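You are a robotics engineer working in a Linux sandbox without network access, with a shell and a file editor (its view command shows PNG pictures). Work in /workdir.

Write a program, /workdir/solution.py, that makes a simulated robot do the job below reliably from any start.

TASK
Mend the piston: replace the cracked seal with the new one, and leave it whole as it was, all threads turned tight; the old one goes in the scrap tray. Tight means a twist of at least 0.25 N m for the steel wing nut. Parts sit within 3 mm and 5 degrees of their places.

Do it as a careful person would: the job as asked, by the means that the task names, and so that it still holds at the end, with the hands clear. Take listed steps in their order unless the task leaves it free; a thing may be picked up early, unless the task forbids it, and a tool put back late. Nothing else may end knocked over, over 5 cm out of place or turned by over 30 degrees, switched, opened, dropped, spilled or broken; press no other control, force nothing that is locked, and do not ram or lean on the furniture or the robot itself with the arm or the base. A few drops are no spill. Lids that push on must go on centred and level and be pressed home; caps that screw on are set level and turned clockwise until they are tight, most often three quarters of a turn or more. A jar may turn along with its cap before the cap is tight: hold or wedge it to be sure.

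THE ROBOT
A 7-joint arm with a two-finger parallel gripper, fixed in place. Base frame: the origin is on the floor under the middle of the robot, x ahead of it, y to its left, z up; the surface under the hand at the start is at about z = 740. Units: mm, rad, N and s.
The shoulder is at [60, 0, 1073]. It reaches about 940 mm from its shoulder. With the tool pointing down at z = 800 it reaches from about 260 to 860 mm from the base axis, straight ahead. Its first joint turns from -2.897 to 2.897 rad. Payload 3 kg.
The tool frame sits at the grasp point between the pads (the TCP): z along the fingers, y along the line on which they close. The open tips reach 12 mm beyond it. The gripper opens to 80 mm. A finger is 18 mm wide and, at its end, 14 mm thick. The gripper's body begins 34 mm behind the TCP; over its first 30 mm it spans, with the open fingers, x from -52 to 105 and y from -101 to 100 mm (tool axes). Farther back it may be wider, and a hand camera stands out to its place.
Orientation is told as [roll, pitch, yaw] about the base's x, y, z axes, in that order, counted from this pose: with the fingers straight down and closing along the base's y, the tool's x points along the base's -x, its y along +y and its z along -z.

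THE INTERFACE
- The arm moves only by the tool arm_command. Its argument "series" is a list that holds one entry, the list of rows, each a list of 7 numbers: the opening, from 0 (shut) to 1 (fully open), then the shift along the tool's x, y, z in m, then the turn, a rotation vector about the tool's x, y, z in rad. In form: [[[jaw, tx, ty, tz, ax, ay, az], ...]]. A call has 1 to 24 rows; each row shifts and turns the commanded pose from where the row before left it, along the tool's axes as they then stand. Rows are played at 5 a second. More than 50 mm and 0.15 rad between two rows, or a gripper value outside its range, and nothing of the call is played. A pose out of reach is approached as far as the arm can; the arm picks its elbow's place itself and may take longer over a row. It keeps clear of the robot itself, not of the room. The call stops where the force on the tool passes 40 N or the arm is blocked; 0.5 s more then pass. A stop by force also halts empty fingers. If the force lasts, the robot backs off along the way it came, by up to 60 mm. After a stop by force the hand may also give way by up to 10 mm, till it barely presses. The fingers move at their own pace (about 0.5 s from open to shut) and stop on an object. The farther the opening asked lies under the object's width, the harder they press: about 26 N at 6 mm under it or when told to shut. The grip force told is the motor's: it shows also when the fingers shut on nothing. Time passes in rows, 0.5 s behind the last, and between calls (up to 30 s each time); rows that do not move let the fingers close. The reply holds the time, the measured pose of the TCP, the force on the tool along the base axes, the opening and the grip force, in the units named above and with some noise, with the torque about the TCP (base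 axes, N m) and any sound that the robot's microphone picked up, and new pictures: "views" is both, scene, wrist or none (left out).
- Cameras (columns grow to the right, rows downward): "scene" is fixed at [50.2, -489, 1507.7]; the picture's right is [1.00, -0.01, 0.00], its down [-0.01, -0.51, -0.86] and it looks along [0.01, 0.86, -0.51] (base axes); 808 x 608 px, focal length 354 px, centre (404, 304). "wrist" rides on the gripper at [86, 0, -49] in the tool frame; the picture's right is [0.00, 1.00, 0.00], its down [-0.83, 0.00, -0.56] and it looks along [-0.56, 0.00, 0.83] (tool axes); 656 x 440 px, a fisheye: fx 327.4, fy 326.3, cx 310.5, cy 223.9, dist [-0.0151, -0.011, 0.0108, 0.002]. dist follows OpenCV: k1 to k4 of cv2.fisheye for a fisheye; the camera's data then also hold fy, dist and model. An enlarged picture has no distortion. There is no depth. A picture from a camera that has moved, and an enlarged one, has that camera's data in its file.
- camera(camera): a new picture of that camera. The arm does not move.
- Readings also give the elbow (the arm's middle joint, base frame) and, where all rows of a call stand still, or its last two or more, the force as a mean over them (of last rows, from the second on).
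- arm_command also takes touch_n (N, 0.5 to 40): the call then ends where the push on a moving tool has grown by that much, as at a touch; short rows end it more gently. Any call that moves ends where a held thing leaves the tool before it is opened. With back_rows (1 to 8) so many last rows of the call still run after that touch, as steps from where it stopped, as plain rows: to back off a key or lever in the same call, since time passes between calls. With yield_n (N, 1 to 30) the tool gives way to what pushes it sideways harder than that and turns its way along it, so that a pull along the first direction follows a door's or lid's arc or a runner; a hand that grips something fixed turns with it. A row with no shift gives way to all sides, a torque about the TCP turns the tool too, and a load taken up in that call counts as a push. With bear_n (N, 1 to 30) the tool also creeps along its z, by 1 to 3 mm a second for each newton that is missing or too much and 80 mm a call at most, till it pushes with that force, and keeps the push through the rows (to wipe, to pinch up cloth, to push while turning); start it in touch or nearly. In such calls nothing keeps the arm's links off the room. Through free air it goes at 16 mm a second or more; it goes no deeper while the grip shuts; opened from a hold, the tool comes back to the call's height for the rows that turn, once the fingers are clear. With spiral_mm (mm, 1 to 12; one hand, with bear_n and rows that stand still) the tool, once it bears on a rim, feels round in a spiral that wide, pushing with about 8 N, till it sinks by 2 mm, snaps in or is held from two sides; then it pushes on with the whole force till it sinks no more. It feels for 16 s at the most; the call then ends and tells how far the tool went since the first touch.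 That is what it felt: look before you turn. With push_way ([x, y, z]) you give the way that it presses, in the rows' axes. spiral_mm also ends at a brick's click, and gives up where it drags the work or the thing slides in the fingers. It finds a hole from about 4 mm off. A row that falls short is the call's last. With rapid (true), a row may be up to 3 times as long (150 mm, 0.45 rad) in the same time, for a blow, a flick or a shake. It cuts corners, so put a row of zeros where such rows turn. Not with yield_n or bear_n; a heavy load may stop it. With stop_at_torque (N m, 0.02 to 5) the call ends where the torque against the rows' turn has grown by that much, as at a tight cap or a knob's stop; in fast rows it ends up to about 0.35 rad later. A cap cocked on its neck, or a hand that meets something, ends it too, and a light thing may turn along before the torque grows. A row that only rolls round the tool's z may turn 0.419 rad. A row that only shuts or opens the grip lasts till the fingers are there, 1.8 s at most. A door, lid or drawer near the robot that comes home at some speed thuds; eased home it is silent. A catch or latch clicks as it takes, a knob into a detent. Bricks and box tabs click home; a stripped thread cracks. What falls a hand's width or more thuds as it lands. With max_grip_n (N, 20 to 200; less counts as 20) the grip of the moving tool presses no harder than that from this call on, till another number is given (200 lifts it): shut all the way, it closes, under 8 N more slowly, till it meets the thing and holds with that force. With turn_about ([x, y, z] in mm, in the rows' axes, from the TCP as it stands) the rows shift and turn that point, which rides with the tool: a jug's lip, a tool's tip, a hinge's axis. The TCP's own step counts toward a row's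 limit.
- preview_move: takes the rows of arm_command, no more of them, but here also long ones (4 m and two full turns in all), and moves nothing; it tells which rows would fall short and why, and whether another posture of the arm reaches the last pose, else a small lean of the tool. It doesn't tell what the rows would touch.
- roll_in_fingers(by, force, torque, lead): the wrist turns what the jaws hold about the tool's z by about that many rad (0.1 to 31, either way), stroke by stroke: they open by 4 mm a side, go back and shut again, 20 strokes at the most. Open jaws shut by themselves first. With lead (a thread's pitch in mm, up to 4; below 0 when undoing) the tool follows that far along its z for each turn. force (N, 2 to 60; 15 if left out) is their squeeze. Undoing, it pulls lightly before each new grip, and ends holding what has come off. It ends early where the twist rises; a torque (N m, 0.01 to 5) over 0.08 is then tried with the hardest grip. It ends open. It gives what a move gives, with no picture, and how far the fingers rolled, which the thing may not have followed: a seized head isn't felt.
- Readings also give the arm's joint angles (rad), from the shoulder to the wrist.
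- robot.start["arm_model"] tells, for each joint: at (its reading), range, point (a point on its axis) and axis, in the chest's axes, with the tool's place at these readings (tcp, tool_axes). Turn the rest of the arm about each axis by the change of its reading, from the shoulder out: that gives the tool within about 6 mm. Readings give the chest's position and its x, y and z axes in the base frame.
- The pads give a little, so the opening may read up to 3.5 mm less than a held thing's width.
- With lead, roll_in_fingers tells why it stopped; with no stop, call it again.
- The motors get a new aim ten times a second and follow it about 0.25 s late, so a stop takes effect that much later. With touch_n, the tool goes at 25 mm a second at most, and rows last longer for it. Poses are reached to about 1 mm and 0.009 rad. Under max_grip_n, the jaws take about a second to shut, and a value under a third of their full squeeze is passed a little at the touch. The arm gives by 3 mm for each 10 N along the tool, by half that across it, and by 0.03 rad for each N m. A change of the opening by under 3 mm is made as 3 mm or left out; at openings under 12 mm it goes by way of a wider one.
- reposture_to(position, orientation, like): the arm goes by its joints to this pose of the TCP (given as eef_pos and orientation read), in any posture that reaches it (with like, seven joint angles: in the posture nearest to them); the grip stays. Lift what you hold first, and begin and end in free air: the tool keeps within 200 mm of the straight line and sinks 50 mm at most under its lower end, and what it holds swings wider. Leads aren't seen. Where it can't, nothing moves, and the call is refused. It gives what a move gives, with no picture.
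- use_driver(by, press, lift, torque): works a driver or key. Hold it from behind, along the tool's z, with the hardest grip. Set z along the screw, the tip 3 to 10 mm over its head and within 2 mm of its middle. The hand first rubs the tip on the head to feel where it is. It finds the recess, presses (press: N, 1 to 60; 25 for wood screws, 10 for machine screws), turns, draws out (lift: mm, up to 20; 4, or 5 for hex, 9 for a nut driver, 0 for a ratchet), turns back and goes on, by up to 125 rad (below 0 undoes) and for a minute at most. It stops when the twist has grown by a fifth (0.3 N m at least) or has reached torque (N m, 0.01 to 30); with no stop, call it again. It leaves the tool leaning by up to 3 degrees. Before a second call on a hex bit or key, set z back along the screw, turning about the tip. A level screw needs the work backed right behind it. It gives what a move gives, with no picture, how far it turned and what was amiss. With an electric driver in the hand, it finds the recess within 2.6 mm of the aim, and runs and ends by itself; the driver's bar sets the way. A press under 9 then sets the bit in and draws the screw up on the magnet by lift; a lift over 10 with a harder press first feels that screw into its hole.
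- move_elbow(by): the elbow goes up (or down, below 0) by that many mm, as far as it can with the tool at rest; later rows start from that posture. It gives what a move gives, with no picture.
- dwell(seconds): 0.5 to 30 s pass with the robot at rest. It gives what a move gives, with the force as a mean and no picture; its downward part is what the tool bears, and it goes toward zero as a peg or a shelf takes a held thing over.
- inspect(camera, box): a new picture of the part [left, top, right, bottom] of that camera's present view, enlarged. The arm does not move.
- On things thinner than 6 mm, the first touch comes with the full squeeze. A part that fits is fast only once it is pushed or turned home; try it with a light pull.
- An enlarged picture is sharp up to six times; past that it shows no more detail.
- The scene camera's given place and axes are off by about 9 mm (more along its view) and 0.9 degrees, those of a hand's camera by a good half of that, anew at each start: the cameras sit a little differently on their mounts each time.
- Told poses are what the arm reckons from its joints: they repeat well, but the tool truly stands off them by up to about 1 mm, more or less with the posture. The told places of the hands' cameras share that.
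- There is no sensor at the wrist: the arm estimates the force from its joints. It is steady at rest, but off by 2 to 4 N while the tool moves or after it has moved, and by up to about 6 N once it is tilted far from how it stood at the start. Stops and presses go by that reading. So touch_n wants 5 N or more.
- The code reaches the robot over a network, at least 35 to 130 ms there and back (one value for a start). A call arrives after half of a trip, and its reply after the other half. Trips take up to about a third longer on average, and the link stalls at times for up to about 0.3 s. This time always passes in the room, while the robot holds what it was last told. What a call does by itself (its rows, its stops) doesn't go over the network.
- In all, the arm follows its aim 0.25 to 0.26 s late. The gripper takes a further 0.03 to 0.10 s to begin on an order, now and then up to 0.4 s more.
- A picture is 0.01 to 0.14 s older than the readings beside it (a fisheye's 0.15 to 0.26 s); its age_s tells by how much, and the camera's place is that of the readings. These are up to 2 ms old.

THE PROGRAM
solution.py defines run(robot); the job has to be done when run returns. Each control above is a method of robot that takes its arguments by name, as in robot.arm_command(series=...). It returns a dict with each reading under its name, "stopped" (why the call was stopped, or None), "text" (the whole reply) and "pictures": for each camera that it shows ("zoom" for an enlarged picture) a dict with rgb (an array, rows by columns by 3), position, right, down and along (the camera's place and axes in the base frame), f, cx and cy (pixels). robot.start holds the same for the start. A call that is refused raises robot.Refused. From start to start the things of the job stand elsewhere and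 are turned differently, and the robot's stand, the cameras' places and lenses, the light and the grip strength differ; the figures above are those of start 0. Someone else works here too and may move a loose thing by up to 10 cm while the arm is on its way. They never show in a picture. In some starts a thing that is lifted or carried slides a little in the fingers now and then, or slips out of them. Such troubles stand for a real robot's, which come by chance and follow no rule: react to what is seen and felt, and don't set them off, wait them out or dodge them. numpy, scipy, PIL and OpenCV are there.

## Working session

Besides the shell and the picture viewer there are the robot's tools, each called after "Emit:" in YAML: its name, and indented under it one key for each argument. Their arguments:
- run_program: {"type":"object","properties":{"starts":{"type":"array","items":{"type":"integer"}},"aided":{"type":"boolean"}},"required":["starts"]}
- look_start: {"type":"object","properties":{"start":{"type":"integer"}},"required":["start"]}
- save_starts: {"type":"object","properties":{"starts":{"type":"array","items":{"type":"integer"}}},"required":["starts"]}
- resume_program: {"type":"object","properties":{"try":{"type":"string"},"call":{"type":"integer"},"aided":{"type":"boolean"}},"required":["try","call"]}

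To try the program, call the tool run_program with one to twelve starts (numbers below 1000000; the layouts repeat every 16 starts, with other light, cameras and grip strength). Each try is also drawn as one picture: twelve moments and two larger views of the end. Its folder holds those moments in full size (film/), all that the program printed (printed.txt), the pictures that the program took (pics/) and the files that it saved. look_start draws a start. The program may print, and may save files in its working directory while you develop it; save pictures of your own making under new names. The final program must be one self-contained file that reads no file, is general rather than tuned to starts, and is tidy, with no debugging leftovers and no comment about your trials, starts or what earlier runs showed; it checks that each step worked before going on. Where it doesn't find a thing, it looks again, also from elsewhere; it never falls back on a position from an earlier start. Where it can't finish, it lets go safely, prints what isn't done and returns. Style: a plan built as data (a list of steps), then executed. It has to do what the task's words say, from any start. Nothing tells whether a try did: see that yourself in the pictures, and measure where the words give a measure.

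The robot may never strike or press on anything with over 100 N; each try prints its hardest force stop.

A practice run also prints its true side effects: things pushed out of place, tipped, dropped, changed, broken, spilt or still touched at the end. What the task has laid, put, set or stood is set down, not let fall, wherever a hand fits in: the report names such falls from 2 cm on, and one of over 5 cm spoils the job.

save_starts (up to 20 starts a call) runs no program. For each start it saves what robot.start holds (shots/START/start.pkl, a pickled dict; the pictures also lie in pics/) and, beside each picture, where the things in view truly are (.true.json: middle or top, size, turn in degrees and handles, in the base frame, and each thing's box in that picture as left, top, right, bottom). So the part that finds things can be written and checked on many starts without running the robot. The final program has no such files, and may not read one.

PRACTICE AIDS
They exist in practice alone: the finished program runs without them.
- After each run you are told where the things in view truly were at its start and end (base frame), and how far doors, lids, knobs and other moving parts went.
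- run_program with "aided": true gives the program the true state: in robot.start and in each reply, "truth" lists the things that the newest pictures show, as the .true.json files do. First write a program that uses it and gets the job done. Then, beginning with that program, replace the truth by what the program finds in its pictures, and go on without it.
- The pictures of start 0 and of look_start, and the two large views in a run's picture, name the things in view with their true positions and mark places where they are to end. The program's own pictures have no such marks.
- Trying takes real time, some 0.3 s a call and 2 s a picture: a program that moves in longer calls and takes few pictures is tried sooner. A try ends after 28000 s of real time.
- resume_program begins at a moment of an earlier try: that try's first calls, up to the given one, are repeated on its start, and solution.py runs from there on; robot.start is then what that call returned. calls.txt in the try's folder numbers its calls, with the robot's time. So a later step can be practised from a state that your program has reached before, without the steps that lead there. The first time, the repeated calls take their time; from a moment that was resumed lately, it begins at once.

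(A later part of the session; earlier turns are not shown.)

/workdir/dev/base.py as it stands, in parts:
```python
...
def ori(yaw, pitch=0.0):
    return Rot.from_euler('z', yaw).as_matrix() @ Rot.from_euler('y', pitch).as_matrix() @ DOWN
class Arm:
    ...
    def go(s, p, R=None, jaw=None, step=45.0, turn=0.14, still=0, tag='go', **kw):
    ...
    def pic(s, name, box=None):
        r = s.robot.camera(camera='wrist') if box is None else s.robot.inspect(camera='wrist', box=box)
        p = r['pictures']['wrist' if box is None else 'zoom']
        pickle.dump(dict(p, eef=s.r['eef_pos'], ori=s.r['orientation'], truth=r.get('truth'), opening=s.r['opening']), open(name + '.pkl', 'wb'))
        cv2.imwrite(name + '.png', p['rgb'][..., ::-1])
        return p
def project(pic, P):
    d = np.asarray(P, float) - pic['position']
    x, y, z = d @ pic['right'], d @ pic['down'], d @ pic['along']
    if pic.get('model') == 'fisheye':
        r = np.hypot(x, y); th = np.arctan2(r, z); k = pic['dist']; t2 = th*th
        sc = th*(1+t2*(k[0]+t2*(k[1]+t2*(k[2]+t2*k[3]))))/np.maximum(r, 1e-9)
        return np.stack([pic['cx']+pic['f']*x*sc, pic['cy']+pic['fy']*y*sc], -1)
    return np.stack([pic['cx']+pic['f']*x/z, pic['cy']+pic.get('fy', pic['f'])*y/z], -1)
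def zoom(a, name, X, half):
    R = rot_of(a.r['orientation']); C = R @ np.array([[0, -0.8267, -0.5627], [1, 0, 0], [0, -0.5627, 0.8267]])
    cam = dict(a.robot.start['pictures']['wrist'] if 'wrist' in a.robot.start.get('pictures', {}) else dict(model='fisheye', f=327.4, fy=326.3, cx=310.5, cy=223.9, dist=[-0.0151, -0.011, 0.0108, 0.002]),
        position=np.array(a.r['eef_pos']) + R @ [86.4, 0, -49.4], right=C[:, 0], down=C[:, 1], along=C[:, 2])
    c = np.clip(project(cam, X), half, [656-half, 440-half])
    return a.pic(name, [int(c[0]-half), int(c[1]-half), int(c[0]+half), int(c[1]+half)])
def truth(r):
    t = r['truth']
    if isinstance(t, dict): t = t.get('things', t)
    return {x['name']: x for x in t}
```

View /tmp/v.png

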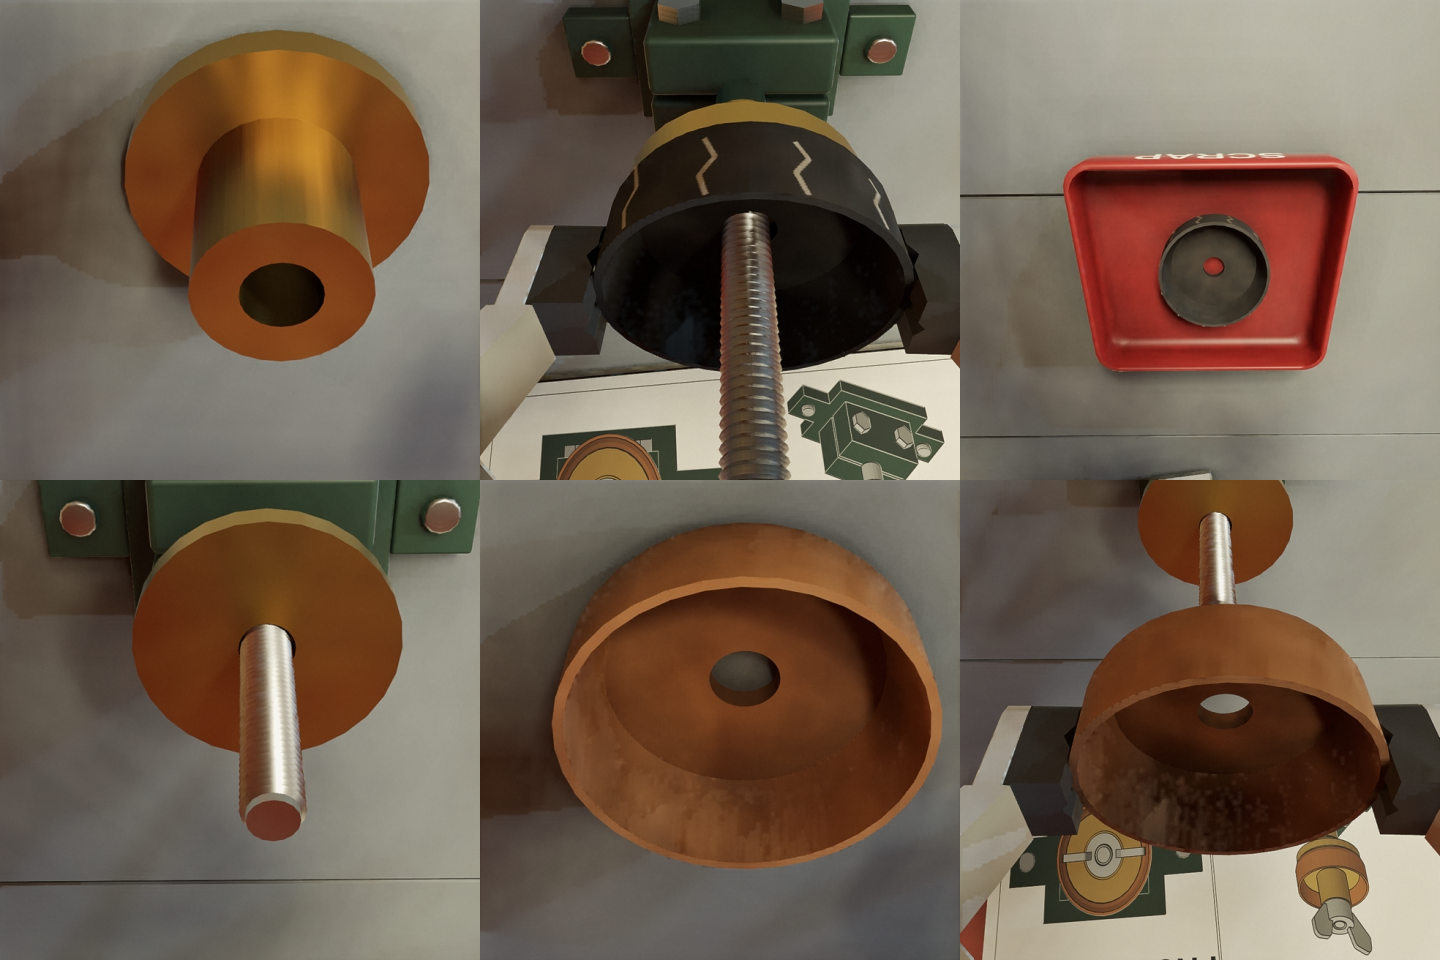

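View /tmp/v2.png

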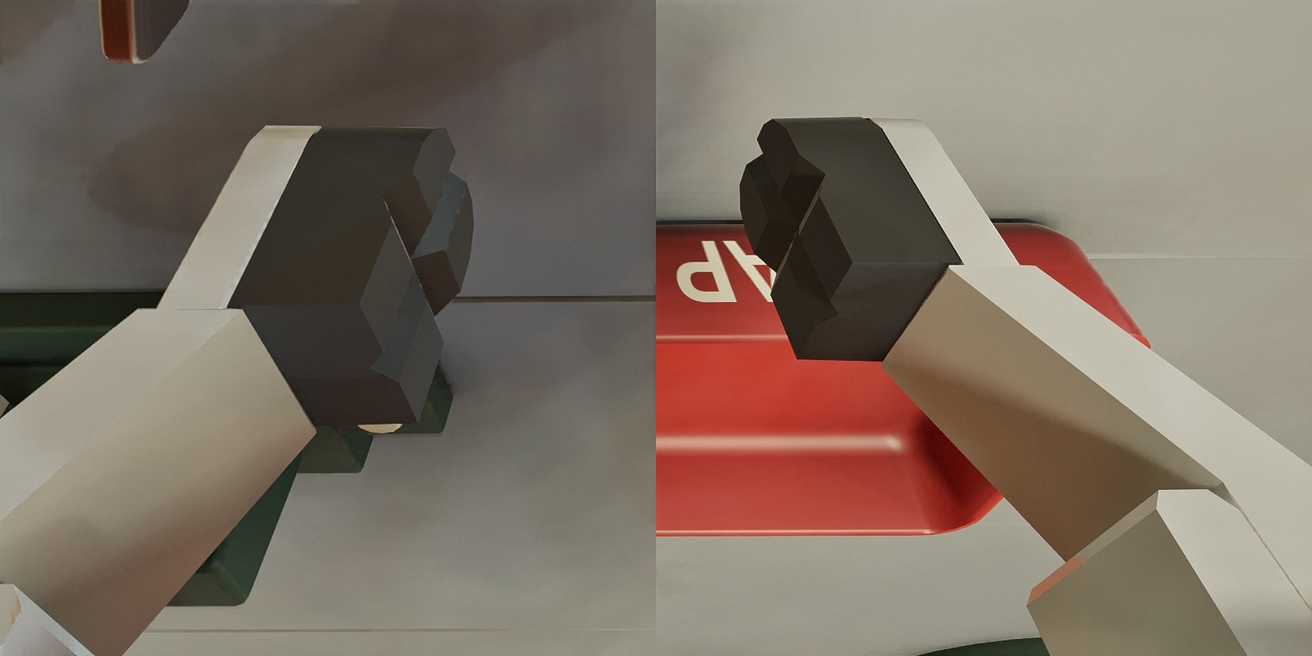

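```bash
cd /workdir; cat > dev/e8.py <<'EOF'
def run(robot):
    a = Arm(robot)
    T = truth(robot.start)
    P = np.array(T['steel wing nut']['centre']); S = np.array(T['new seal']['centre'])
    yaw = np.radians(T['steel wing nut']['yaw'] + 90)
    u = np.array([np.cos(yaw), np.sin(yaw), 0])
    a.go([*(P - 250*u)[:2], 1100], ori(yaw), still=1); a.pic('over')
    a.go([*(P - 230*u)[:2], 950], ori(yaw), still=1); a.pic('fl', [120, 280, 260, 420]); a.pic('fr', [400, 280, 540, 420])
    a.go(a.p, jaw=0.4, still=2); a.pic('fm', [210, 240, 410, 440])
    k = 0
    for dy, pitch, h, back in ((0,0,930,0), (-1.57,0,930,0), (1.57,0,930,0), (0,0,900,0), (0,0,980,-30), (0,-0.5,900,50), (0,0.3,930,-20)):
        a.go([*(P - back*u)[:2], h], ori(yaw+dy*0.5, pitch) if abs(dy) > 1 else ori(yaw, pitch), jaw=1)
        a.go(a.p, ori(yaw+dy, pitch), still=1); zoom(a, 'p%d' % k, P - [0,0,20], 100 if h < 940 else 70); k += 1
        if abs(dy) > 1: a.go(a.p, ori(yaw))
    a.go([*(P - 150*u)[:2], 950], ori(yaw), still=1); zoom(a, 's0', S, 60)
    if robot.start['eef_pos'][1] < 100 and robot.start['eef_pos'][0] < 390:
        sc = robot.start['pictures']['scene']
        X = np.array([520, 430, 1130.])
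        for i, yw in enumerate((0.6, 2.2, 3.7)):
            a.go(X, ori(yw), still=1)
            c = project(sc, X + [0,0,60])
            z = robot.inspect(camera='scene', box=[int(c[0]-130), int(c[1]-130), int(c[0]+130), int(c[1]+130)])['pictures']['zoom']
            cv2.imwrite('hand%d.png' % i, z['rgb'][..., ::-1]); pickle.dump(dict(z, eef=a.r['eef_pos'], ori=a.r['orientation']), open('hand%d.pkl' % i, 'wb'))
        a.go(X, ori(2)); a.go([600, 0, 950], ori(0))
        for z in (759, 835, 900):
          for lean in (0, 0.15, 0.3, 0.5):
            lo, hi = 800, 1000
            for it in range(6):
                m = (lo+hi)/2
                d = a.R.T @ (np.array([m, 0, z]) - a.p)/1000; w = Rot.from_matrix(a.R.T @ ori(0, -lean)).as_rotvec()
                t = robot.preview_move(series=[[[1, *map(float, d), *map(float, w)]]])['text']
                if 'every row' in t: lo = m
                else: hi = m; last = t
            print('REACH', z, lean, lo - 60, last)
EOF
cat dev/base.py dev/e8.py > solution.py
```

```text
(no output)
```

Emit:
run_program:
  starts: [1,9,11,14]
  aided: true

```text
start 1: the program ran to its end; ended at 60 s after 112 calls; force stops 0; side effects: none; picture: runs/010_start1/film.png
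truly, at the start (base frame, mm): backing plate middle [622.0, 410.0, 813.0], turned -45.0 degrees; new seal middle [522.0, 312.0, 749.0], turned -25.0 degrees; brass follower middle [622.0, 410.0, 835.0], turned -45.0 degrees; steel wing nut middle [622.0, 410.0, 864.0], turned -45.0 degrees; cracked seal middle [622.0, 410.0, 825.0], turned -45.0 degrees; scrap tray top [452.0, 594.0, 744.0], turned -45.0 degrees
truly, at the end (base frame, mm): backing plate middle [622.0, 410.0, 813.0], turned -45.0 degrees; new seal middle [522.0, 312.0, 749.0], turned -25.0 degrees; brass follower middle [622.0, 410.0, 835.0], turned -45.0 degrees; steel wing nut middle [622.0, 410.0, 864.0], turned -45.0 degrees; cracked seal middle [622.0, 410.0, 825.0], turned -45.0 degrees; scrap tray top [452.0, 594.0, 744.0], turned -45.0 degrees
 t 50.8 pos [600.2, 0.2, 949.5] ori [0.0, 0.002, 0.0] F [0.3, -0.4, -0.2] T [0.13, -0.04, 0.14] open 79.9 g 0.1 stop None
REACH 759 0 802.5 would fall short: row 1 (row 1: the arm is stretched; short by 7.0 mm and 0.0 rad; no clear posture reaches the last pose from here; it does with the tool turned by [0.0, -0.524, 0.0] rad about the base axes)
REACH 759 0.15 827.5 would fall short: row 1 (row 1: the arm is stretched; short by 4.0 mm and 0.0 rad; no clear posture reaches the last pose from here; it does with the tool turned by [0.0, -0.524, 0.0] rad about the base axes)
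REACH 759 0.3 852.5 would fall short: row 1 (row 1: the arm is stretched; short by 6.0 mm and 0.0 rad; no clear posture reaches the last pose from here)
REACH 759 0.5 874.375 would fall short: row 1 (row 1: the arm is stretched; short by 4.0 mm and 0.0 rad; no clear posture reaches the last pose from here)
REACH 835 0 808.75 would fall short: row 1 (row 1: the arm is stretched; short by 6.0 mm and 0.0 rad; no clear posture reaches the last pose from here; it does with the tool turned by [0.367, -0.367, 0.0] rad about the base axes)
REACH 835 0.15 836.875 would fall short: row 1 (row 1: the arm is stretched; short by 5.0 mm and 0.0 rad; no clear posture reaches the last pose from here; it does with the tool turned by [0.0, -0.524, 0.0] rad about the base axes)
REACH 835 0.3 861.875 would fall short: row 1 (row 1: the arm is stretched; short by 4.0 mm and 0.0 rad; no clear posture reaches the last pose from here)
REACH 835 0.5 890.0 would fall short: row 1 (row 1: the arm is stretched; short by 5.0 mm and 0.0 rad; no clear posture reaches the last pose from here)
REACH 900 0 808.75 would fall short: row 1 (row 1: the arm is stretched; short by 6.0 mm and 0.0 rad; no clear posture reaches the last pose from here; it does with the tool turned by [0.367, -0.367, 0.0] rad about the base axes)
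REACH 900 0.15 840.0 would fall short: row 1 (row 1: the arm is stretched; short by 7.0 mm and 0.0 rad; no clear posture reaches the last pose from here; it does with the tool turned by [0.0, -0.524, 0.0] rad about the base axes)
REACH 900 0.3 865.0 would fall short: row 1 (row 1: the arm is stretched; short by 4.0 mm and 0.0 rad; no clear posture reaches the last pose from here; it does with the tool turned by [0.0, -0.524, 0.0] rad about the base axes)
REACH 900 0.5 896.25 would fall short: row 1 (row 1: the arm is stretched; short by 6.0 mm and 0.0 rad; no clear posture reaches the last pose from here)

start 9: the program ran to its end; ended at 35 s after 32 calls; force stops 0; side effects: none; picture: runs/010_start9/film.png
truly, at the start (base frame, mm): backing plate middle [693.0, 410.0, 813.0], turned -45.0 degrees; new seal middle [765.0, 201.0, 749.0], turned -17.0 degrees; brass follower middle [693.0, 410.0, 835.0], turned -45.0 degrees; steel wing nut middle [693.0, 410.0, 864.0], turned -45.0 degrees; cracked seal middle [693.0, 410.0, 825.0], turned -45.0 degrees; scrap tray top [523.0, 594.0, 744.0], turned -45.0 degrees
truly, at the end (base frame, mm): backing plate middle [693.0, 410.0, 813.0], turned -45.0 degrees; new seal middle [765.0, 201.0, 749.0], turned -17.0 degrees; brass follower middle [693.0, 410.0, 835.0], turned -45.0 degrees; steel wing nut middle [693.0, 410.0, 864.0], turned -45.0 degrees; cracked seal middle [693.0, 410.0, 825.0], turned -45.0 degrees; scrap tray top [523.0, 594.0, 744.0], turned -45.0 degrees; scrap tray middle [523.0, 594.0, 754.0], turned -45.0 degrees; leaflet middle [936.0, 484.0, 873.0], turned -60.0 degrees
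 [692.7, 409.7, 930.3] ori [0.0, 0.002, 0.787] F [0.0, -0.7, -0.3] T [0.21, -0.18, -0.01] open 79.6 g 0.0 stop None
go t 8.5 pos [692.4, 409.2, 929.9] ori [0.0, 0.0, 0.787] F [0.3, -0.3, -1.1] T [0.25, -0.25, 0.02] open 79.6 g 0.0 stop None
      ['mean force: [0.38, -0.24, -1.01]']
go t 10.4 pos [692.9, 409.5, 930.1] ori [0.003, 0.0, -0.007] F [-0.2, -0.1, 0.3] T [0.16, -0.34, -0.03] open 79.6 g 0.1 stop None
go t 12.4 pos [692.6, 410.1, 929.8] ori [0.0, -0.002, -0.791] F [0.2, 0.1, 0.7] T [0.1, -0.28, 0.06] open 79.6 g 0.0 stop None
go t 15.6 pos [692.6, 409.6, 929.6] ori [0.003, 0.0, 0.792] F [0.8, 0.6, -0.2] T [0.06, -0.22, 0.18] open 79.6 g 0.1 stop None
go t 17.4 pos [693.3, 410.0, 929.5] ori [0.002, 0.002, 1.576] F [1.3, 0.3, 1.1] T [0.0, -0.06, -0.07] open 79.6 g 0.1 stop None
go t 19.4 pos [692.8, 410.0, 929.9] ori [0.0, 0.003, 2.356] F [0.9, 0.2, 0.2] T [-0.01, -0.1, -0.04] open 79.6 g 0.0 stop None
go t 22.4 pos [692.1, 410.4, 930.0] ori [0.002, 0.002, 0.782] F [0.6, -0.4, 0.2] T [0.25, -0.12, -0.11] open 79.6 g 0.0 stop None
go t 23.4 pos [693.1, 410.3, 900.3] ori [0.0, 0.002, 0.785] F [-0.2, 0.6, -0.8] T [-0.04, -0.17, 0.03] open 79.6 g 0.0 stop None
go t 24.5 pos [693.2, 410.2, 900.4] ori [0.0, 0.002, 0.785] F [-0.1, 0.6, -0.5] T [-0.02, -0.16, 0.04] open 79.6 g 0.0 stop None
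      ['mean force: [-0.13, 0.58, -0.52]']
go t 25.6 pos [713.1, 431.0, 979.8] ori [0.002, 0.002, 0.785] F [1.0, 0.0, -1.1] T [0.22, -0.1, -0.01] open 79.6 g 0.0 stop None
go t 26.6 pos [713.2, 430.6, 979.9] ori [0.0, 0.002, 0.785] F [0.7, 0.3, -0.3] T [0.23, -0.2, -0.05] open 79.6 g 0.1 stop None
      ['mean force: [0.71, 0.32, -0.26]']
go t 28.2 pos [657.2, 375.7, 901.0] ori [-0.002, -0.503, 0.785] F [0.4, 2.2, 0.5] T [0.06, -0.31, 0.02] open 79.6 g 0.1 stop None
go t 29.2 pos [657.3, 375.3, 900.6] ori [0.0, -0.498, 0.785] F [0.3, 2.1, 0.5] T [-0.02, -0.2, 0.05] open 79.6 g 0.0 stop None
      ['mean force: [0.27, 2.08, 0.46]']
go t 31.5 pos [699.5, 417.1, 925.8] ori [0.0, 0.19, 0.787] F [0.1, -0.3, 0.5] T [0.13, -0.06, 0.06] open 79.6 g 0.0 stop None
      ['out of reach, approached as far as the arm can: row 6 (row 6: the arm is stretched; short by 11.0 mm and 0.105 rad)']
go t 32.5 pos [699.7, 417.1, 926.0] ori [0.0, 0.19, 0.787] F [0.2, -0.3, 0.7] T [0.13, -0.05, 0.06] open 79.6 g 0.1 stop None
      ['mean force: [0.11, -0.27, 0.64]']
go t 34.9 pos [578.0, 295.9, 927.1] ori [-0.002, -0.11, 0.785] F [1.4, -0.8, 0.4] T [0.19, -0.05, 0.18] open 79.6 g 0.0 stop None

start 11: the program ran to its end; ended at 35 s after 32 calls; force stops 0; side effects: none; picture: runs/010_start11/film.png
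truly, at the start (base frame, mm): backing plate middle [680.0, -100.0, 813.0], turned -90.0 degrees; new seal middle [491.0, -164.0, 749.0], turned 74.0 degrees; brass follower middle [680.0, -100.0, 835.0], turned -90.0 degrees; steel wing nut middle [680.0, -100.0, 864.0], turned -90.0 degrees; cracked seal middle [680.0, -100.0, 825.0], turned -90.0 degrees; scrap tray top [690.0, 150.0, 744.0], turned -90.0 degrees
truly, at the end (base frame, mm): backing plate middle [680.0, -100.0, 813.0], turned -90.0 degrees; new seal middle [491.0, -164.0, 749.0], turned 74.0 degrees; brass follower middle [680.0, -100.0, 835.0], turned -90.0 degrees; steel wing nut middle [680.0, -100.0, 864.0], turned -90.0 degrees; cracked seal middle [680.0, -100.0, 825.0], turned -90.0 degrees; scrap tray top [690.0, 150.0, 744.0], turned -90.0 degrees; scrap tray middle [690.0, 150.0, 754.0], turned -90.0 degrees; leaflet middle [906.0, -142.0, 873.0], turned -85.0 degrees
.28, 0.14] open 32.0 g 0.0 stop None
      ['mean force: [-0.88, -0.51, 1.25]']
go t 7.7 pos [680.2, -99.6, 929.9] ori [0.002, 0.003, -0.002] F [-0.8, 0.3, 1.9] T [0.02, -0.36, -0.06] open 79.9 g 0.0 stop None
go t 8.7 pos [679.1, -99.6, 930.0] ori [0.002, 0.0, -0.002] F [-0.6, 0.4, 1.7] T [0.19, -0.33, -0.02] open 79.9 g 0.0 stop None
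      ['mean force: [-0.62, 0.34, 1.74]']
go t 10.7 pos [679.5, -99.2, 930.0] ori [0.004, -0.003, -0.787] F [-1.0, 0.8, 0.9] T [0.01, -0.36, 0.06] open 79.9 g 0.1 stop None
go t 12.7 pos [679.7, -98.8, 930.0] ori [0.0, -0.002, -1.567] F [-1.6, -1.0, -0.2] T [0.18, -0.39, 0.03] open 79.9 g 0.0 stop None
go t 16.1 pos [679.7, -100.0, 930.1] ori [0.002, 0.002, 0.005] F [-1.3, 0.0, -0.2] T [0.15, -0.2, -0.05] open 79.9 g 0.0 stop None
go t 17.9 pos [679.7, -99.6, 930.2] ori [-0.002, -0.002, 0.791] F [-0.5, -0.3, 0.2] T [0.07, -0.14, 0.09] open 79.9 g 0.1 stop None
go t 20.0 pos [679.8, -99.2, 930.3] ori [0.0, 0.004, 1.574] F [-0.2, -1.6, 0.8] T [0.17, -0.24, -0.07] open 79.9 g 0.1 stop None
go t 23.2 pos [679.4, -98.9, 929.7] ori [0.0, 0.004, 0.0] F [1.0, 1.8, 1.9] T [0.01, -0.16, -0.1] open 79.9 g 0.0 stop None
go t 24.0 pos [679.8, -99.9, 900.4] ori [0.002, 0.002, 0.002] F [-0.9, -1.2, 1.0] T [0.09, -0.19, -0.09] open 79.9 g 0.0 stop None
go t 25.1 pos [679.9, -99.5, 900.6] ori [0.003, 0.002, 0.004] F [-0.9, -1.4, 0.4] T [0.21, -0.18, -0.18] open 79.9 g 0.1 stop None
      ['mean force: [-0.93, -1.36, 0.4]']
go t 26.3 pos [709.3, -99.7, 980.6] ori [0.002, 0.002, 0.004] F [-1.0, -0.1, -1.1] T [0.13, -0.27, -0.13] open 79.9 g 0.1 stop None
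go t 27.3 pos [709.8, -99.3, 980.3] ori [0.003, 0.002, 0.004] F [-1.1, -0.1, -0.6] T [0.13, -0.3, -0.09] open 79.9 g 0.1 stop None
      ['mean force: [-1.1, -0.05, -0.59]']
go t 29.1 pos [629.5, -99.3, 900.5] ori [0.0, -0.503, -0.002] F [1.0, -1.2, -0.1] T [0.27, -0.14, -0.02] open 79.9 g 0.1 stop None
go t 30.1 pos [629.8, -99.2, 900.2] ori [0.002, -0.499, -0.002] F [0.8, 0.0, -0.2] T [0.13, -0.18, -0.03] open 79.9 g 0.0 stop None
      ['mean force: [0.79, -0.01, -0.23]']
go t 32.4 pos [699.4, -99.2, 930.5] ori [0.002, 0.299, 0.005] F [-0.6, 0.6, 0.5] T [-0.1, -0.25, 0.09] open 79.9 g 0.0 stop None
go t 33.4 pos [699.4, -99.2, 930.5] ori [0.002, 0.299, 0.005] F [-0.6, 0.6, 0.5] T [-0.11, -0.27, 0.06] open 79.9 g 0.0 stop None
      ['mean force: [-0.58, 0.6, 0.46]']
go t 35.2 pos [529.1, -99.0, 950.5] ori [0.0, 0.002, 0.0] F [-0.1, 0.4, -0.6] T [0.19, -0.24, 0.06] open 79.9 g 0.0 stop None

start 14: the program ran to its end; ended at 33 s after 32 calls; force stops 0; side effects: none; picture: runs/010_start14/film.png
truly, at the start (base frame, mm): backing plate middle [658.0, 445.0, 813.0], turned -45.0 degrees; new seal middle [708.0, 152.0, 749.0], turned -97.0 degrees; brass follower middle [658.0, 445.0, 835.0], turned -45.0 degrees; steel wing nut middle [658.0, 445.0, 864.0], turned -45.0 degrees; cracked seal middle [658.0, 445.0, 825.0], turned -45.0 degrees; scrap tray top [488.0, 629.0, 744.0], turned -45.0 degrees
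truly, at the end (base frame, mm): backing plate middle [658.0, 445.0, 813.0], turned -45.0 degrees; new seal middle [708.0, 152.0, 749.0], turned -97.0 degrees; brass follower middle [658.0, 445.0, 835.0], turned -45.0 degrees; steel wing nut middle [658.0, 445.0, 864.0], turned -45.0 degrees; cracked seal middle [658.0, 445.0, 825.0], turned -45.0 degrees; scrap tray top [488.0, 629.0, 744.0], turned -45.0 degrees; scrap tray middle [488.0, 629.0, 754.0], turned -45.0 degrees; leaflet middle [859.0, 580.0, 873.0], turned -43.0 degrees
, 444.6, 929.9] ori [0.0, 0.0, 0.782] F [1.6, 0.3, 1.4] T [-0.12, 0.21, -0.07] open 79.9 g 0.0 stop None
go t 7.9 pos [657.7, 444.2, 929.5] ori [0.0, -0.004, 0.782] F [2.3, 0.0, 1.4] T [-0.04, 0.24, 0.03] open 79.9 g 0.1 stop None
      ['mean force: [2.27, -0.09, 1.33]']
go t 9.8 pos [657.2, 444.8, 929.6] ori [0.0, 0.001, -0.002] F [1.9, -0.2, 2.4] T [0.14, 0.24, -0.02] open 79.9 g 0.1 stop None
go t 11.8 pos [657.9, 444.8, 930.0] ori [0.003, 0.002, -0.787] F [0.9, -0.9, 2.0] T [0.17, 0.11, 0.05] open 79.9 g 0.1 stop None
go t 14.8 pos [657.9, 445.0, 930.2] ori [-0.003, 0.003, 0.789] F [0.4, 0.4, 3.0] T [0.0, 0.09, 0.05] open 79.9 g 0.1 stop None
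go t 16.5 pos [658.3, 444.5, 930.2] ori [-0.002, 0.001, 1.576] F [-0.1, 0.2, 2.9] T [-0.06, -0.05, 0.01] open 79.9 g 0.1 stop None
go t 18.5 pos [658.2, 444.8, 929.5] ori [0.0, 0.0, 2.356] F [0.4, -0.4, 3.3] T [0.13, 0.17, -0.03] open 79.9 g 0.0 stop None
go t 21.5 pos [657.5, 445.0, 930.2] ori [-0.003, -0.003, 0.786] F [-0.2, 0.6, 0.8] T [-0.03, 0.0, 0.06] open 79.9 g 0.0 stop None
go t 22.3 pos [657.9, 444.5, 901.6] ori [-0.004, -0.005, 0.789] F [1.2, -0.2, 2.2] T [0.06, 0.11, -0.21] open 79.9 g 0.2 stop None
go t 23.2 pos [657.8, 444.7, 900.0] ori [-0.004, -0.004, 0.789] F [0.7, 1.3, 2.5] T [-0.11, -0.04, -0.03] open 79.9 g 0.0 stop None
      ['mean force: [0.64, 1.3, 2.41]']
go t 24.2 pos [678.6, 465.7, 980.8] ori [-0.004, -0.004, 0.789] F [1.8, 0.3, 2.2] T [-0.06, 0.19, -0.09] open 79.9 g 0.2 stop None
go t 25.2 pos [678.4, 465.8, 979.9] ori [-0.004, -0.004, 0.789] F [1.6, 0.7, 2.8] T [-0.12, 0.17, -0.04] open 79.9 g 0.0 stop None
      ['mean force: [1.61, 0.73, 2.9]']
go t 26.7 pos [622.3, 409.6, 900.8] ori [-0.006, -0.501, 0.784] F [0.7, 0.8, 3.3] T [-0.05, 0.2, 0.28] open 79.9 g 0.1 stop None
go t 27.7 pos [622.5, 409.8, 900.3] ori [-0.003, -0.497, 0.783] F [0.5, 1.1, 2.7] T [-0.1, 0.17, 0.23] open 79.9 g 0.0 stop None
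      ['mean force: [0.4, 1.13, 2.71]']
go t 29.6 pos [666.1, 452.7, 926.3] ori [-0.002, 0.206, 0.784] F [0.1, -0.2, 3.1] T [0.06, 0.03, 0.18] open 79.9 g 0.1 stop None
      ['out of reach, approached as far as the arm can: row 6 (row 6: the arm is stretched; short by 9.0 mm and 0.087 rad)']
go t 30.6 pos [666.0, 452.7, 926.3] ori [-0.002, 0.206, 0.784] F [0.2, -0.2, 3.0] T [0.07, 0.08, 0.12] open 79.9 g 0.2 stop None
      ['mean force: [0.12, -0.14, 2.97]']
go t 32.6 pos [545.1, 332.2, 931.5] ori [-0.005, -0.093, 0.787] F [1.4, 0.1, 2.1] T [-0.02, 0.35, 0.18] open 79.9 g 0.2 stop None
```

```bash
cd /workdir/runs; ls; grep REACH 010_start1/printed.txt | cut -c1-220; cd 010_start1; python3 -c "
import cv2,numpy as np
ims=[cv2.resize(cv2.imread('hand%d.png'%n),(500,500),interpolation=cv2.INTER_AREA) for n in range(3)]
cv2.imwrite('/tmp/v.png',np.hstack(ims))"
```

```text
002_start2
003_start2
004_start2
005_start2
006_start2
007_start2
008_start2
009_start2
010_start1
010_start11
010_start14
010_start9
REACH 759 0 802.5 would fall short: row 1 (row 1: the arm is stretched; short by 7.0 mm and 0.0 rad; no clear posture reaches the last pose from here; it does with the tool turned by [0.0, -0.524, 0.0] rad about the base
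REACH 759 0.15 827.5 would fall short: row 1 (row 1: the arm is stretched; short by 4.0 mm and 0.0 rad; no clear posture reaches the last pose from here; it does with the tool turned by [0.0, -0.524, 0.0] rad about the b
REACH 759 0.3 852.5 would fall short: row 1 (row 1: the arm is stretched; short by 6.0 mm and 0.0 rad; no clear posture reaches the last pose from here)
REACH 759 0.5 874.375 would fall short: row 1 (row 1: the arm is stretched; short by 4.0 mm and 0.0 rad; no clear posture reaches the last pose from here)
REACH 835 0 808.75 would fall short: row 1 (row 1: the arm is stretched; short by 6.0 mm and 0.0 rad; no clear posture reaches the last pose from here; it does with the tool turned by [0.367, -0.367, 0.0] rad about the b
REACH 835 0.15 836.875 would fall short: row 1 (row 1: the arm is stretched; short by 5.0 mm and 0.0 rad; no clear posture reaches the last pose from here; it does with the tool turned by [0.0, -0.524, 0.0] rad about the
REACH 835 0.3 861.875 would fall short: row 1 (row 1: the arm is stretched; short by 4.0 mm and 0.0 rad; no clear posture reaches the last pose from here)
REACH 835 0.5 890.0 would fall short: row 1 (row 1: the arm is stretched; short by 5.0 mm and 0.0 rad; no clear posture reaches the last pose from here)
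REACH 900 0 808.75 would fall short: row 1 (row 1: the arm is stretched; short by 6.0 mm and 0.0 rad; no clear posture reaches the last pose from here; it does with the tool turned by [0.367, -0.367, 0.0] rad about the b
REACH 900 0.15 840.0 would fall short: row 1 (row 1: the arm is stretched; short by 7.0 mm and 0.0 rad; no clear posture reaches the last pose from here; it does with the tool turned by [0.0, -0.524, 0.0] rad about the b
REACH 900 0.3 865.0 would fall short: row 1 (row 1: the arm is stretched; short by 4.0 mm and 0.0 rad; no clear posture reaches the last pose from here; it does with the tool turned by [0.0, -0.524, 0.0] rad about the ba
REACH 900 0.5 896.25 would fall short: row 1 (row 1: the arm is stretched; short by 6.0 mm and 0.0 rad; no clear posture reaches the last pose from here)
```

View /tmp/v.png

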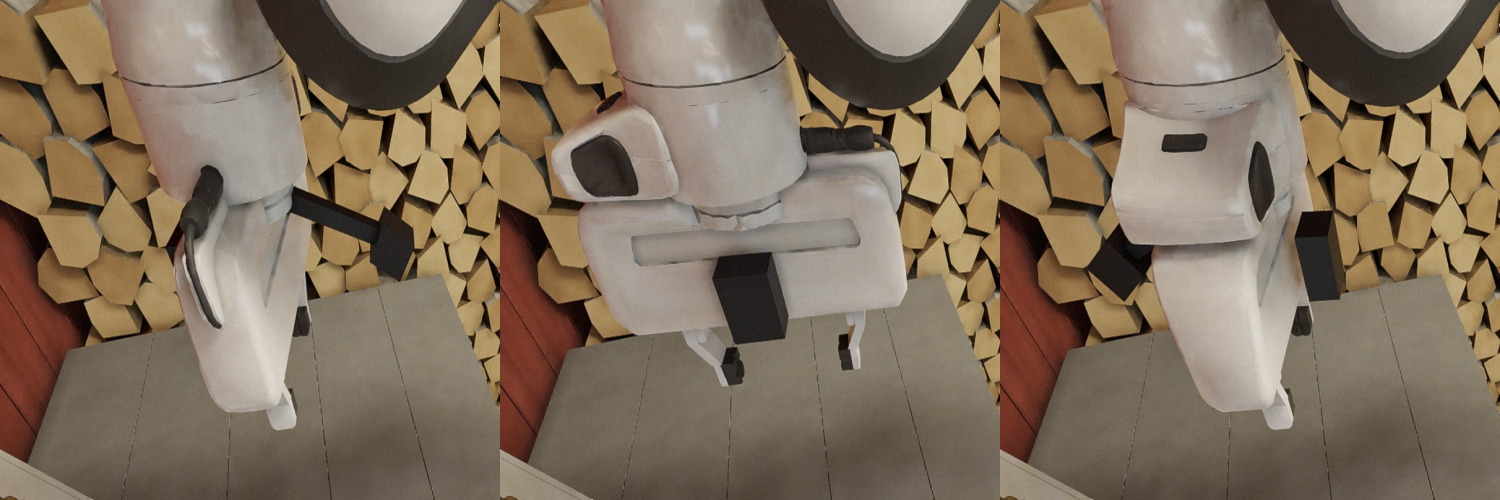

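```bash
cd /workdir; python3 - <<'EOF'
import pickle,numpy as np
for s in range(0,16,2):
    d=pickle.load(open(f'shots/{s}/start.pkl','rb')); p=d['pictures']['wrist']; A=np.array(d['arm_model']['tool_axes'])
    from scipy.spatial.transform import Rotation as Rot
    R=Rot.from_euler('xyz',d['orientation']).as_matrix()@np.diag([-1,1,-1.])
    for M in (A.T,):
        print(s,np.round(M.T@(p['position']-d['eef_pos']),2),np.round(M.T@p['along'],4),np.round(M.T@p['right'],4))
EOF
cat > dev/calib0.py <<'EOF'
import numpy as np, cv2, pickle
from scipy.spatial.transform import Rotation as Rot
from scipy.optimize import least_squares
TILT=np.arctan2(0.5627,0.8267)
CAM_R=np.array([[0,-np.cos(TILT),-np.sin(TILT)],[1,0,0],[0,-np.sin(TILT),np.cos(TILT)]]); CAM_P=np.array([86.4,0,-49.4])
def load(f):
    p=pickle.load(open(f,'rb')); R=Rot.from_matrix(np.column_stack([p['right'],p['down'],p['along']])).as_matrix()
    p['tR']=R@CAM_R.T; p['tp']=p['position']-p['tR']@CAM_P; p['img']=np.sqrt(p['rgb'].astype(np.float32)+4)*16
    return p
def cam(p,m):
    return p['tp']+p['tR']@(CAM_P+m[:3]), p['tR']@Rot.from_rotvec(m[3:6]).as_matrix()@CAM_R
def proj(p,m,P):
    c,R=cam(p,m); d=(P-c)@R
    return np.stack([p['cx']+p['f']*d[...,0]/d[...,2],p['cy']+p['f']*d[...,1]/d[...,2]],-1)
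def back(p,m,uv,z):
    c,R=cam(p,m); d=R@np.array([(uv[0]-p['cx'])/p['f'],(uv[1]-p['cy'])/p['f'],1]); return c+d*(z-c[2])/d[2]
EOF
cd runs/010_start11; python3 -c "
import cv2,numpy as np
ims=[cv2.resize(cv2.imread(n+'.png'),(400,400),interpolation=cv2.INTER_AREA) for n in ('p0','p1','p2','p3','p4','p5','fm','fl')]
cv2.imwrite('/tmp/v.png',np.vstack([np.hstack(ims[:4]),np.hstack(ims[4:])]))"
```

```text
0 [ 86.41  -0.19 -49.37] [-5.629e-01 -5.000e-04  8.265e-01] [-4.e-04  1.e+00  3.e-04]
2 [ 85.1   -0.19 -49.3 ] [-5.621e-01  1.000e-04  8.270e-01] [ 0.e+00  1.e+00 -1.e-04]
4 [ 85.59   0.47 -49.13] [-5.621e-01  5.000e-04  8.271e-01] [-4.e-04  1.e+00 -8.e-04]
6 [ 86.21  -0.46 -49.38] [-5.618e-01  6.000e-04  8.273e-01] [1.1e-03 1.0e+00 1.0e-04]
8 [ 85.21  -0.86 -49.39] [-5.623e-01 -5.000e-04  8.269e-01] [-8.e-04  1.e+00 -0.e+00]
10 [ 85.47  -0.46 -49.07] [-5.621e-01 -4.000e-04  8.271e-01] [2.e-04 1.e+00 6.e-04]
12 [ 85.29   0.45 -49.52] [-0.5623  0.0012  0.8269] [ 4.0e-04  1.0e+00 -1.2e-03]
14 [ 8.689e+01 -3.000e-02 -4.932e+01] [-0.5615 -0.      0.8274] [3.e-04 1.e+00 4.e-04]
```

View /tmp/v.png

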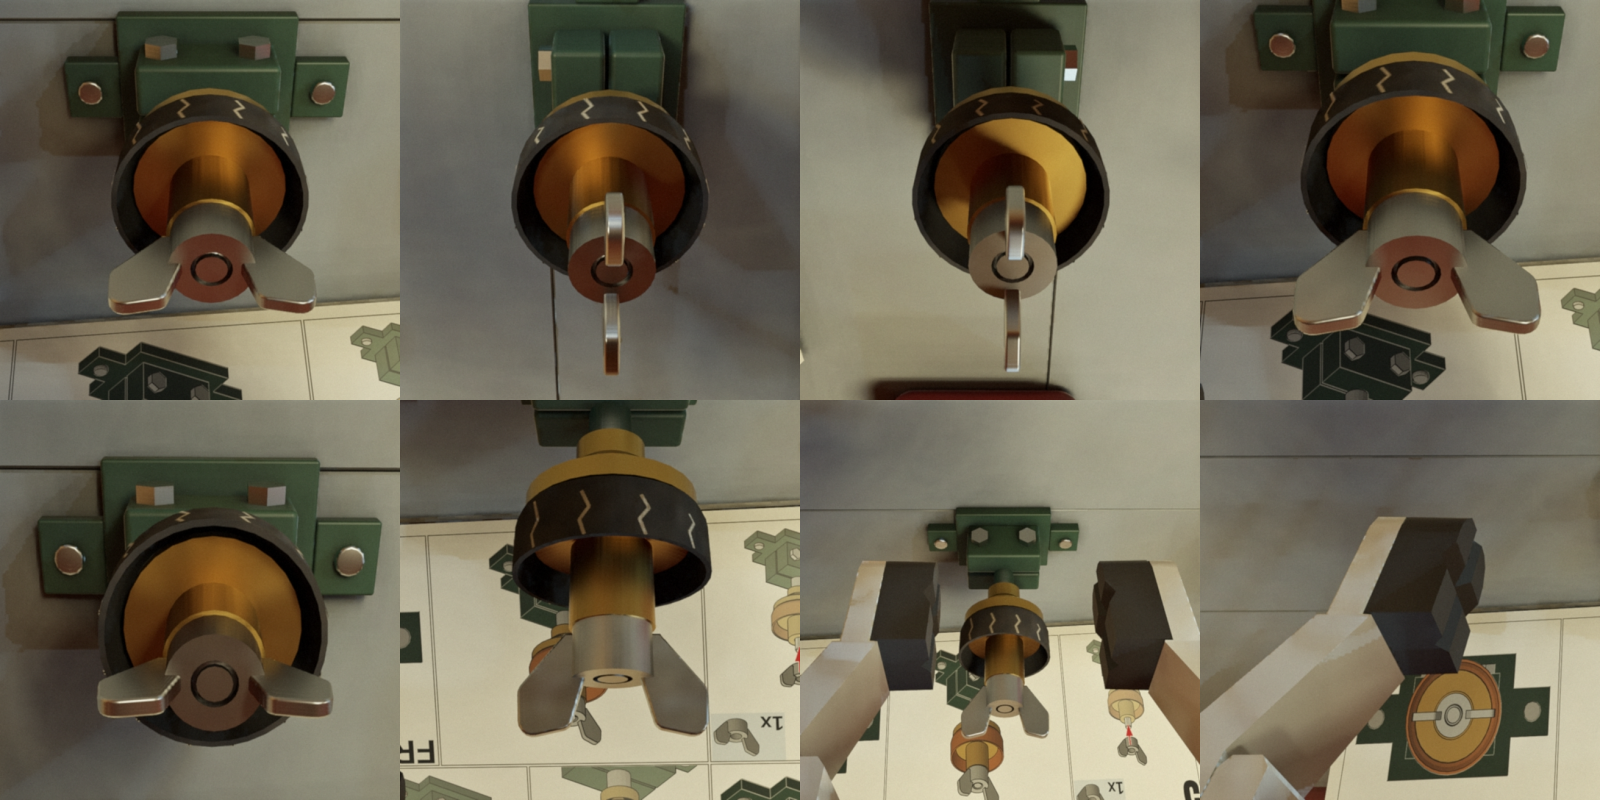

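```bash
cd /workdir; cat > dev/t1.py <<'EOF'
import sys; sys.path.insert(0,'dev')
from calib0 import *
for s in (1,9,11,14):
    for n in ['over','fl']+['p%d'%i for i in range(7)]+['s0']:
        p=load(f'runs/010_start{s}/{n}.pkl'); d=p['position']-p['eef']
        R=Rot.from_euler('xyz',p['ori']).as_matrix()@np.diag([-1,1,-1.])
        print(s,n,np.round(p['tR'].T@d,2),np.round(p['tp']-p['eef'],2),np.round(Rot.from_matrix(R.T@p['tR']).as_rotvec()*1000,1))
EOF
python3 dev/t1.py
```

```text
1 over [ 85.3   -0.45 -49.41] [1.1  0.45 0.01] [ 0.7 -0.6 -0.1]
1 fl [ 8.543e+01 -6.000e-02 -4.918e+01] [ 0.73  0.64 -0.22] [-0.5  0.3 -0.3]
1 p0 [ 85.52  -0.11 -49.68] [0.7  0.55 0.28] [ 0.6  1.1 -0.9]
1 p1 [ 85.86   0.65 -49.61] [0.84 0.08 0.22] [-0.2  0.5 -0.8]
1 p2 [ 86.28  -0.47 -49.56] [0.24 0.41 0.16] [-0.8 -0.3  0.6]
1 p3 [ 85.34  -0.36 -49.4 ] [ 1.01  0.5  -0.  ] [ 0.1  1.2 -0.7]
1 p4 [ 8.534e+01 -2.000e-02 -4.920e+01] [ 0.77  0.74 -0.2 ] [-0.3  1.2 -0.1]
1 p5 [ 85.13  -0.34 -48.75] [1.25 0.77 0.04] [-1.2  0.3 -1. ]
1 p6 [ 8.603e+01 -3.000e-02 -4.924e+01] [ 0.24  0.19 -0.26] [ 0.5  0.6 -0.1]
1 s0 [ 84.95  -0.14 -49.47] [1.12 0.93 0.08] [ 0.2 -0.9 -0.4]
9 over [ 85.32   0.12 -49.53] [0.68 0.85 0.13] [-0.2  2.8 -1.4]
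9 fl [ 85.19   0.21 -49.21] [ 0.71  1.01 -0.19] [-0.4  1.1 -0.6]
9 p0 [ 85.4    0.13 -49.2 ] [ 0.61  0.8  -0.2 ] [-0.2  1.2 -0.7]
9 p1 [ 85.81   0.62 -49.26] [ 0.85  0.02 -0.14] [ 1.7  1.3 -2.2]
9 p2 [ 85.88  -0.72 -49.4 ] [ 0.14  0.88 -0.  ] [-0.8  0.5  0.4]
9 p3 [ 85.47   0.33 -49.18] [ 0.42  0.89 -0.22] [-1.5  0.6 -0.9]
9 p4 [ 85.26   0.26 -49.29] [ 0.62  0.99 -0.11] [-1.2  0.5 -1.1]
9 p5 [ 8.530e+01  2.000e-02 -4.888e+01] [0.84 0.87 0.07] [-0.8  1.  -0.2]
9 p6 [ 85.27   0.3  -49.23] [ 0.55  0.98 -0.38] [ 0.2  0.7 -0.6]
9 s0 [ 85.54  -0.42 -49.62] [0.88 0.29 0.32] [0.1 0.7 0.7]
11 over [ 86.42  -0.14 -49.37] [-0.02 -0.14 -0.03] [-0.   0.4 -0.4]
11 fl [ 86.56   0.27 -49.49] [-0.16  0.27  0.09] [ 1.6 -0.8 -0.3]
11 p0 [ 86.61   0.34 -49.19] [-0.2   0.34 -0.21] [1.1 0.1 0.3]
11 p1 [ 86.21  -0.62 -49.37] [-0.62 -0.2  -0.03] [0.5 0.  0.3]
11 p2 [ 85.48   0.49 -49.39] [-0.49  0.92 -0.01] [ 0.1 -0.4  2.1]
11 p3 [ 86.68   0.22 -49.26] [-0.28  0.22 -0.14] [ 0.4 -0.3  1.8]
11 p4 [ 86.4    0.34 -49.43] [0.   0.34 0.03] [ 0.4 -0.1  1.6]
11 p5 [ 86.28   0.17 -49.81] [-0.09  0.17  0.42] [ 0.6 -0.5 -0. ]
11 p6 [ 8.688e+01  3.000e-02 -4.913e+01] [-0.54  0.02 -0.11] [ 0.1 -0.6  0.1]
11 s0 [ 8.635e+01  3.000e-02 -4.933e+01] [ 0.05  0.03 -0.07] [0.7 1.1 1.5]
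14 over [ 86.46   0.5  -49.31] [-0.39  0.31 -0.09] [-0.9  1.  -0.1]
14 fl [ 86.68   0.4  -49.3 ] [-0.48  0.08 -0.1 ] [-0.4  1.2 -0.4]
14 p0 [ 86.19   0.7  -49.25] [-0.34  0.64 -0.15] [ 0.5  2.3 -0.3]
14 p1 [ 86.44  -0.79 -49.21] [-0.59 -0.52 -0.19] [ 0.9  0.2 -0.3]
14 p2 [ 85.57   0.75 -49.28] [-1.11  0.06 -0.12] [-0.4  0.3 -0.4]
14 p3 [ 86.55   0.71 -49.35] [-0.61  0.39 -0.05] [-0.6  1.2  0. ]
14 p4 [ 86.64   0.65 -49.32] [-0.63  0.29 -0.08] [-0.6  1.5 -0.1]
14 p5 [ 86.3    0.53 -49.57] [-0.37  0.38  0.2 ] [ 0.4  1.7 -0.2]
14 p6 [ 86.54   0.74 -49.19] [-0.64  0.4  -0.18] [-0.7  0.7  0.1]
14 s0 [ 86.33   0.8  -49.23] [-0.51  0.62 -0.17] [-0.2  2.3  0.3]
```

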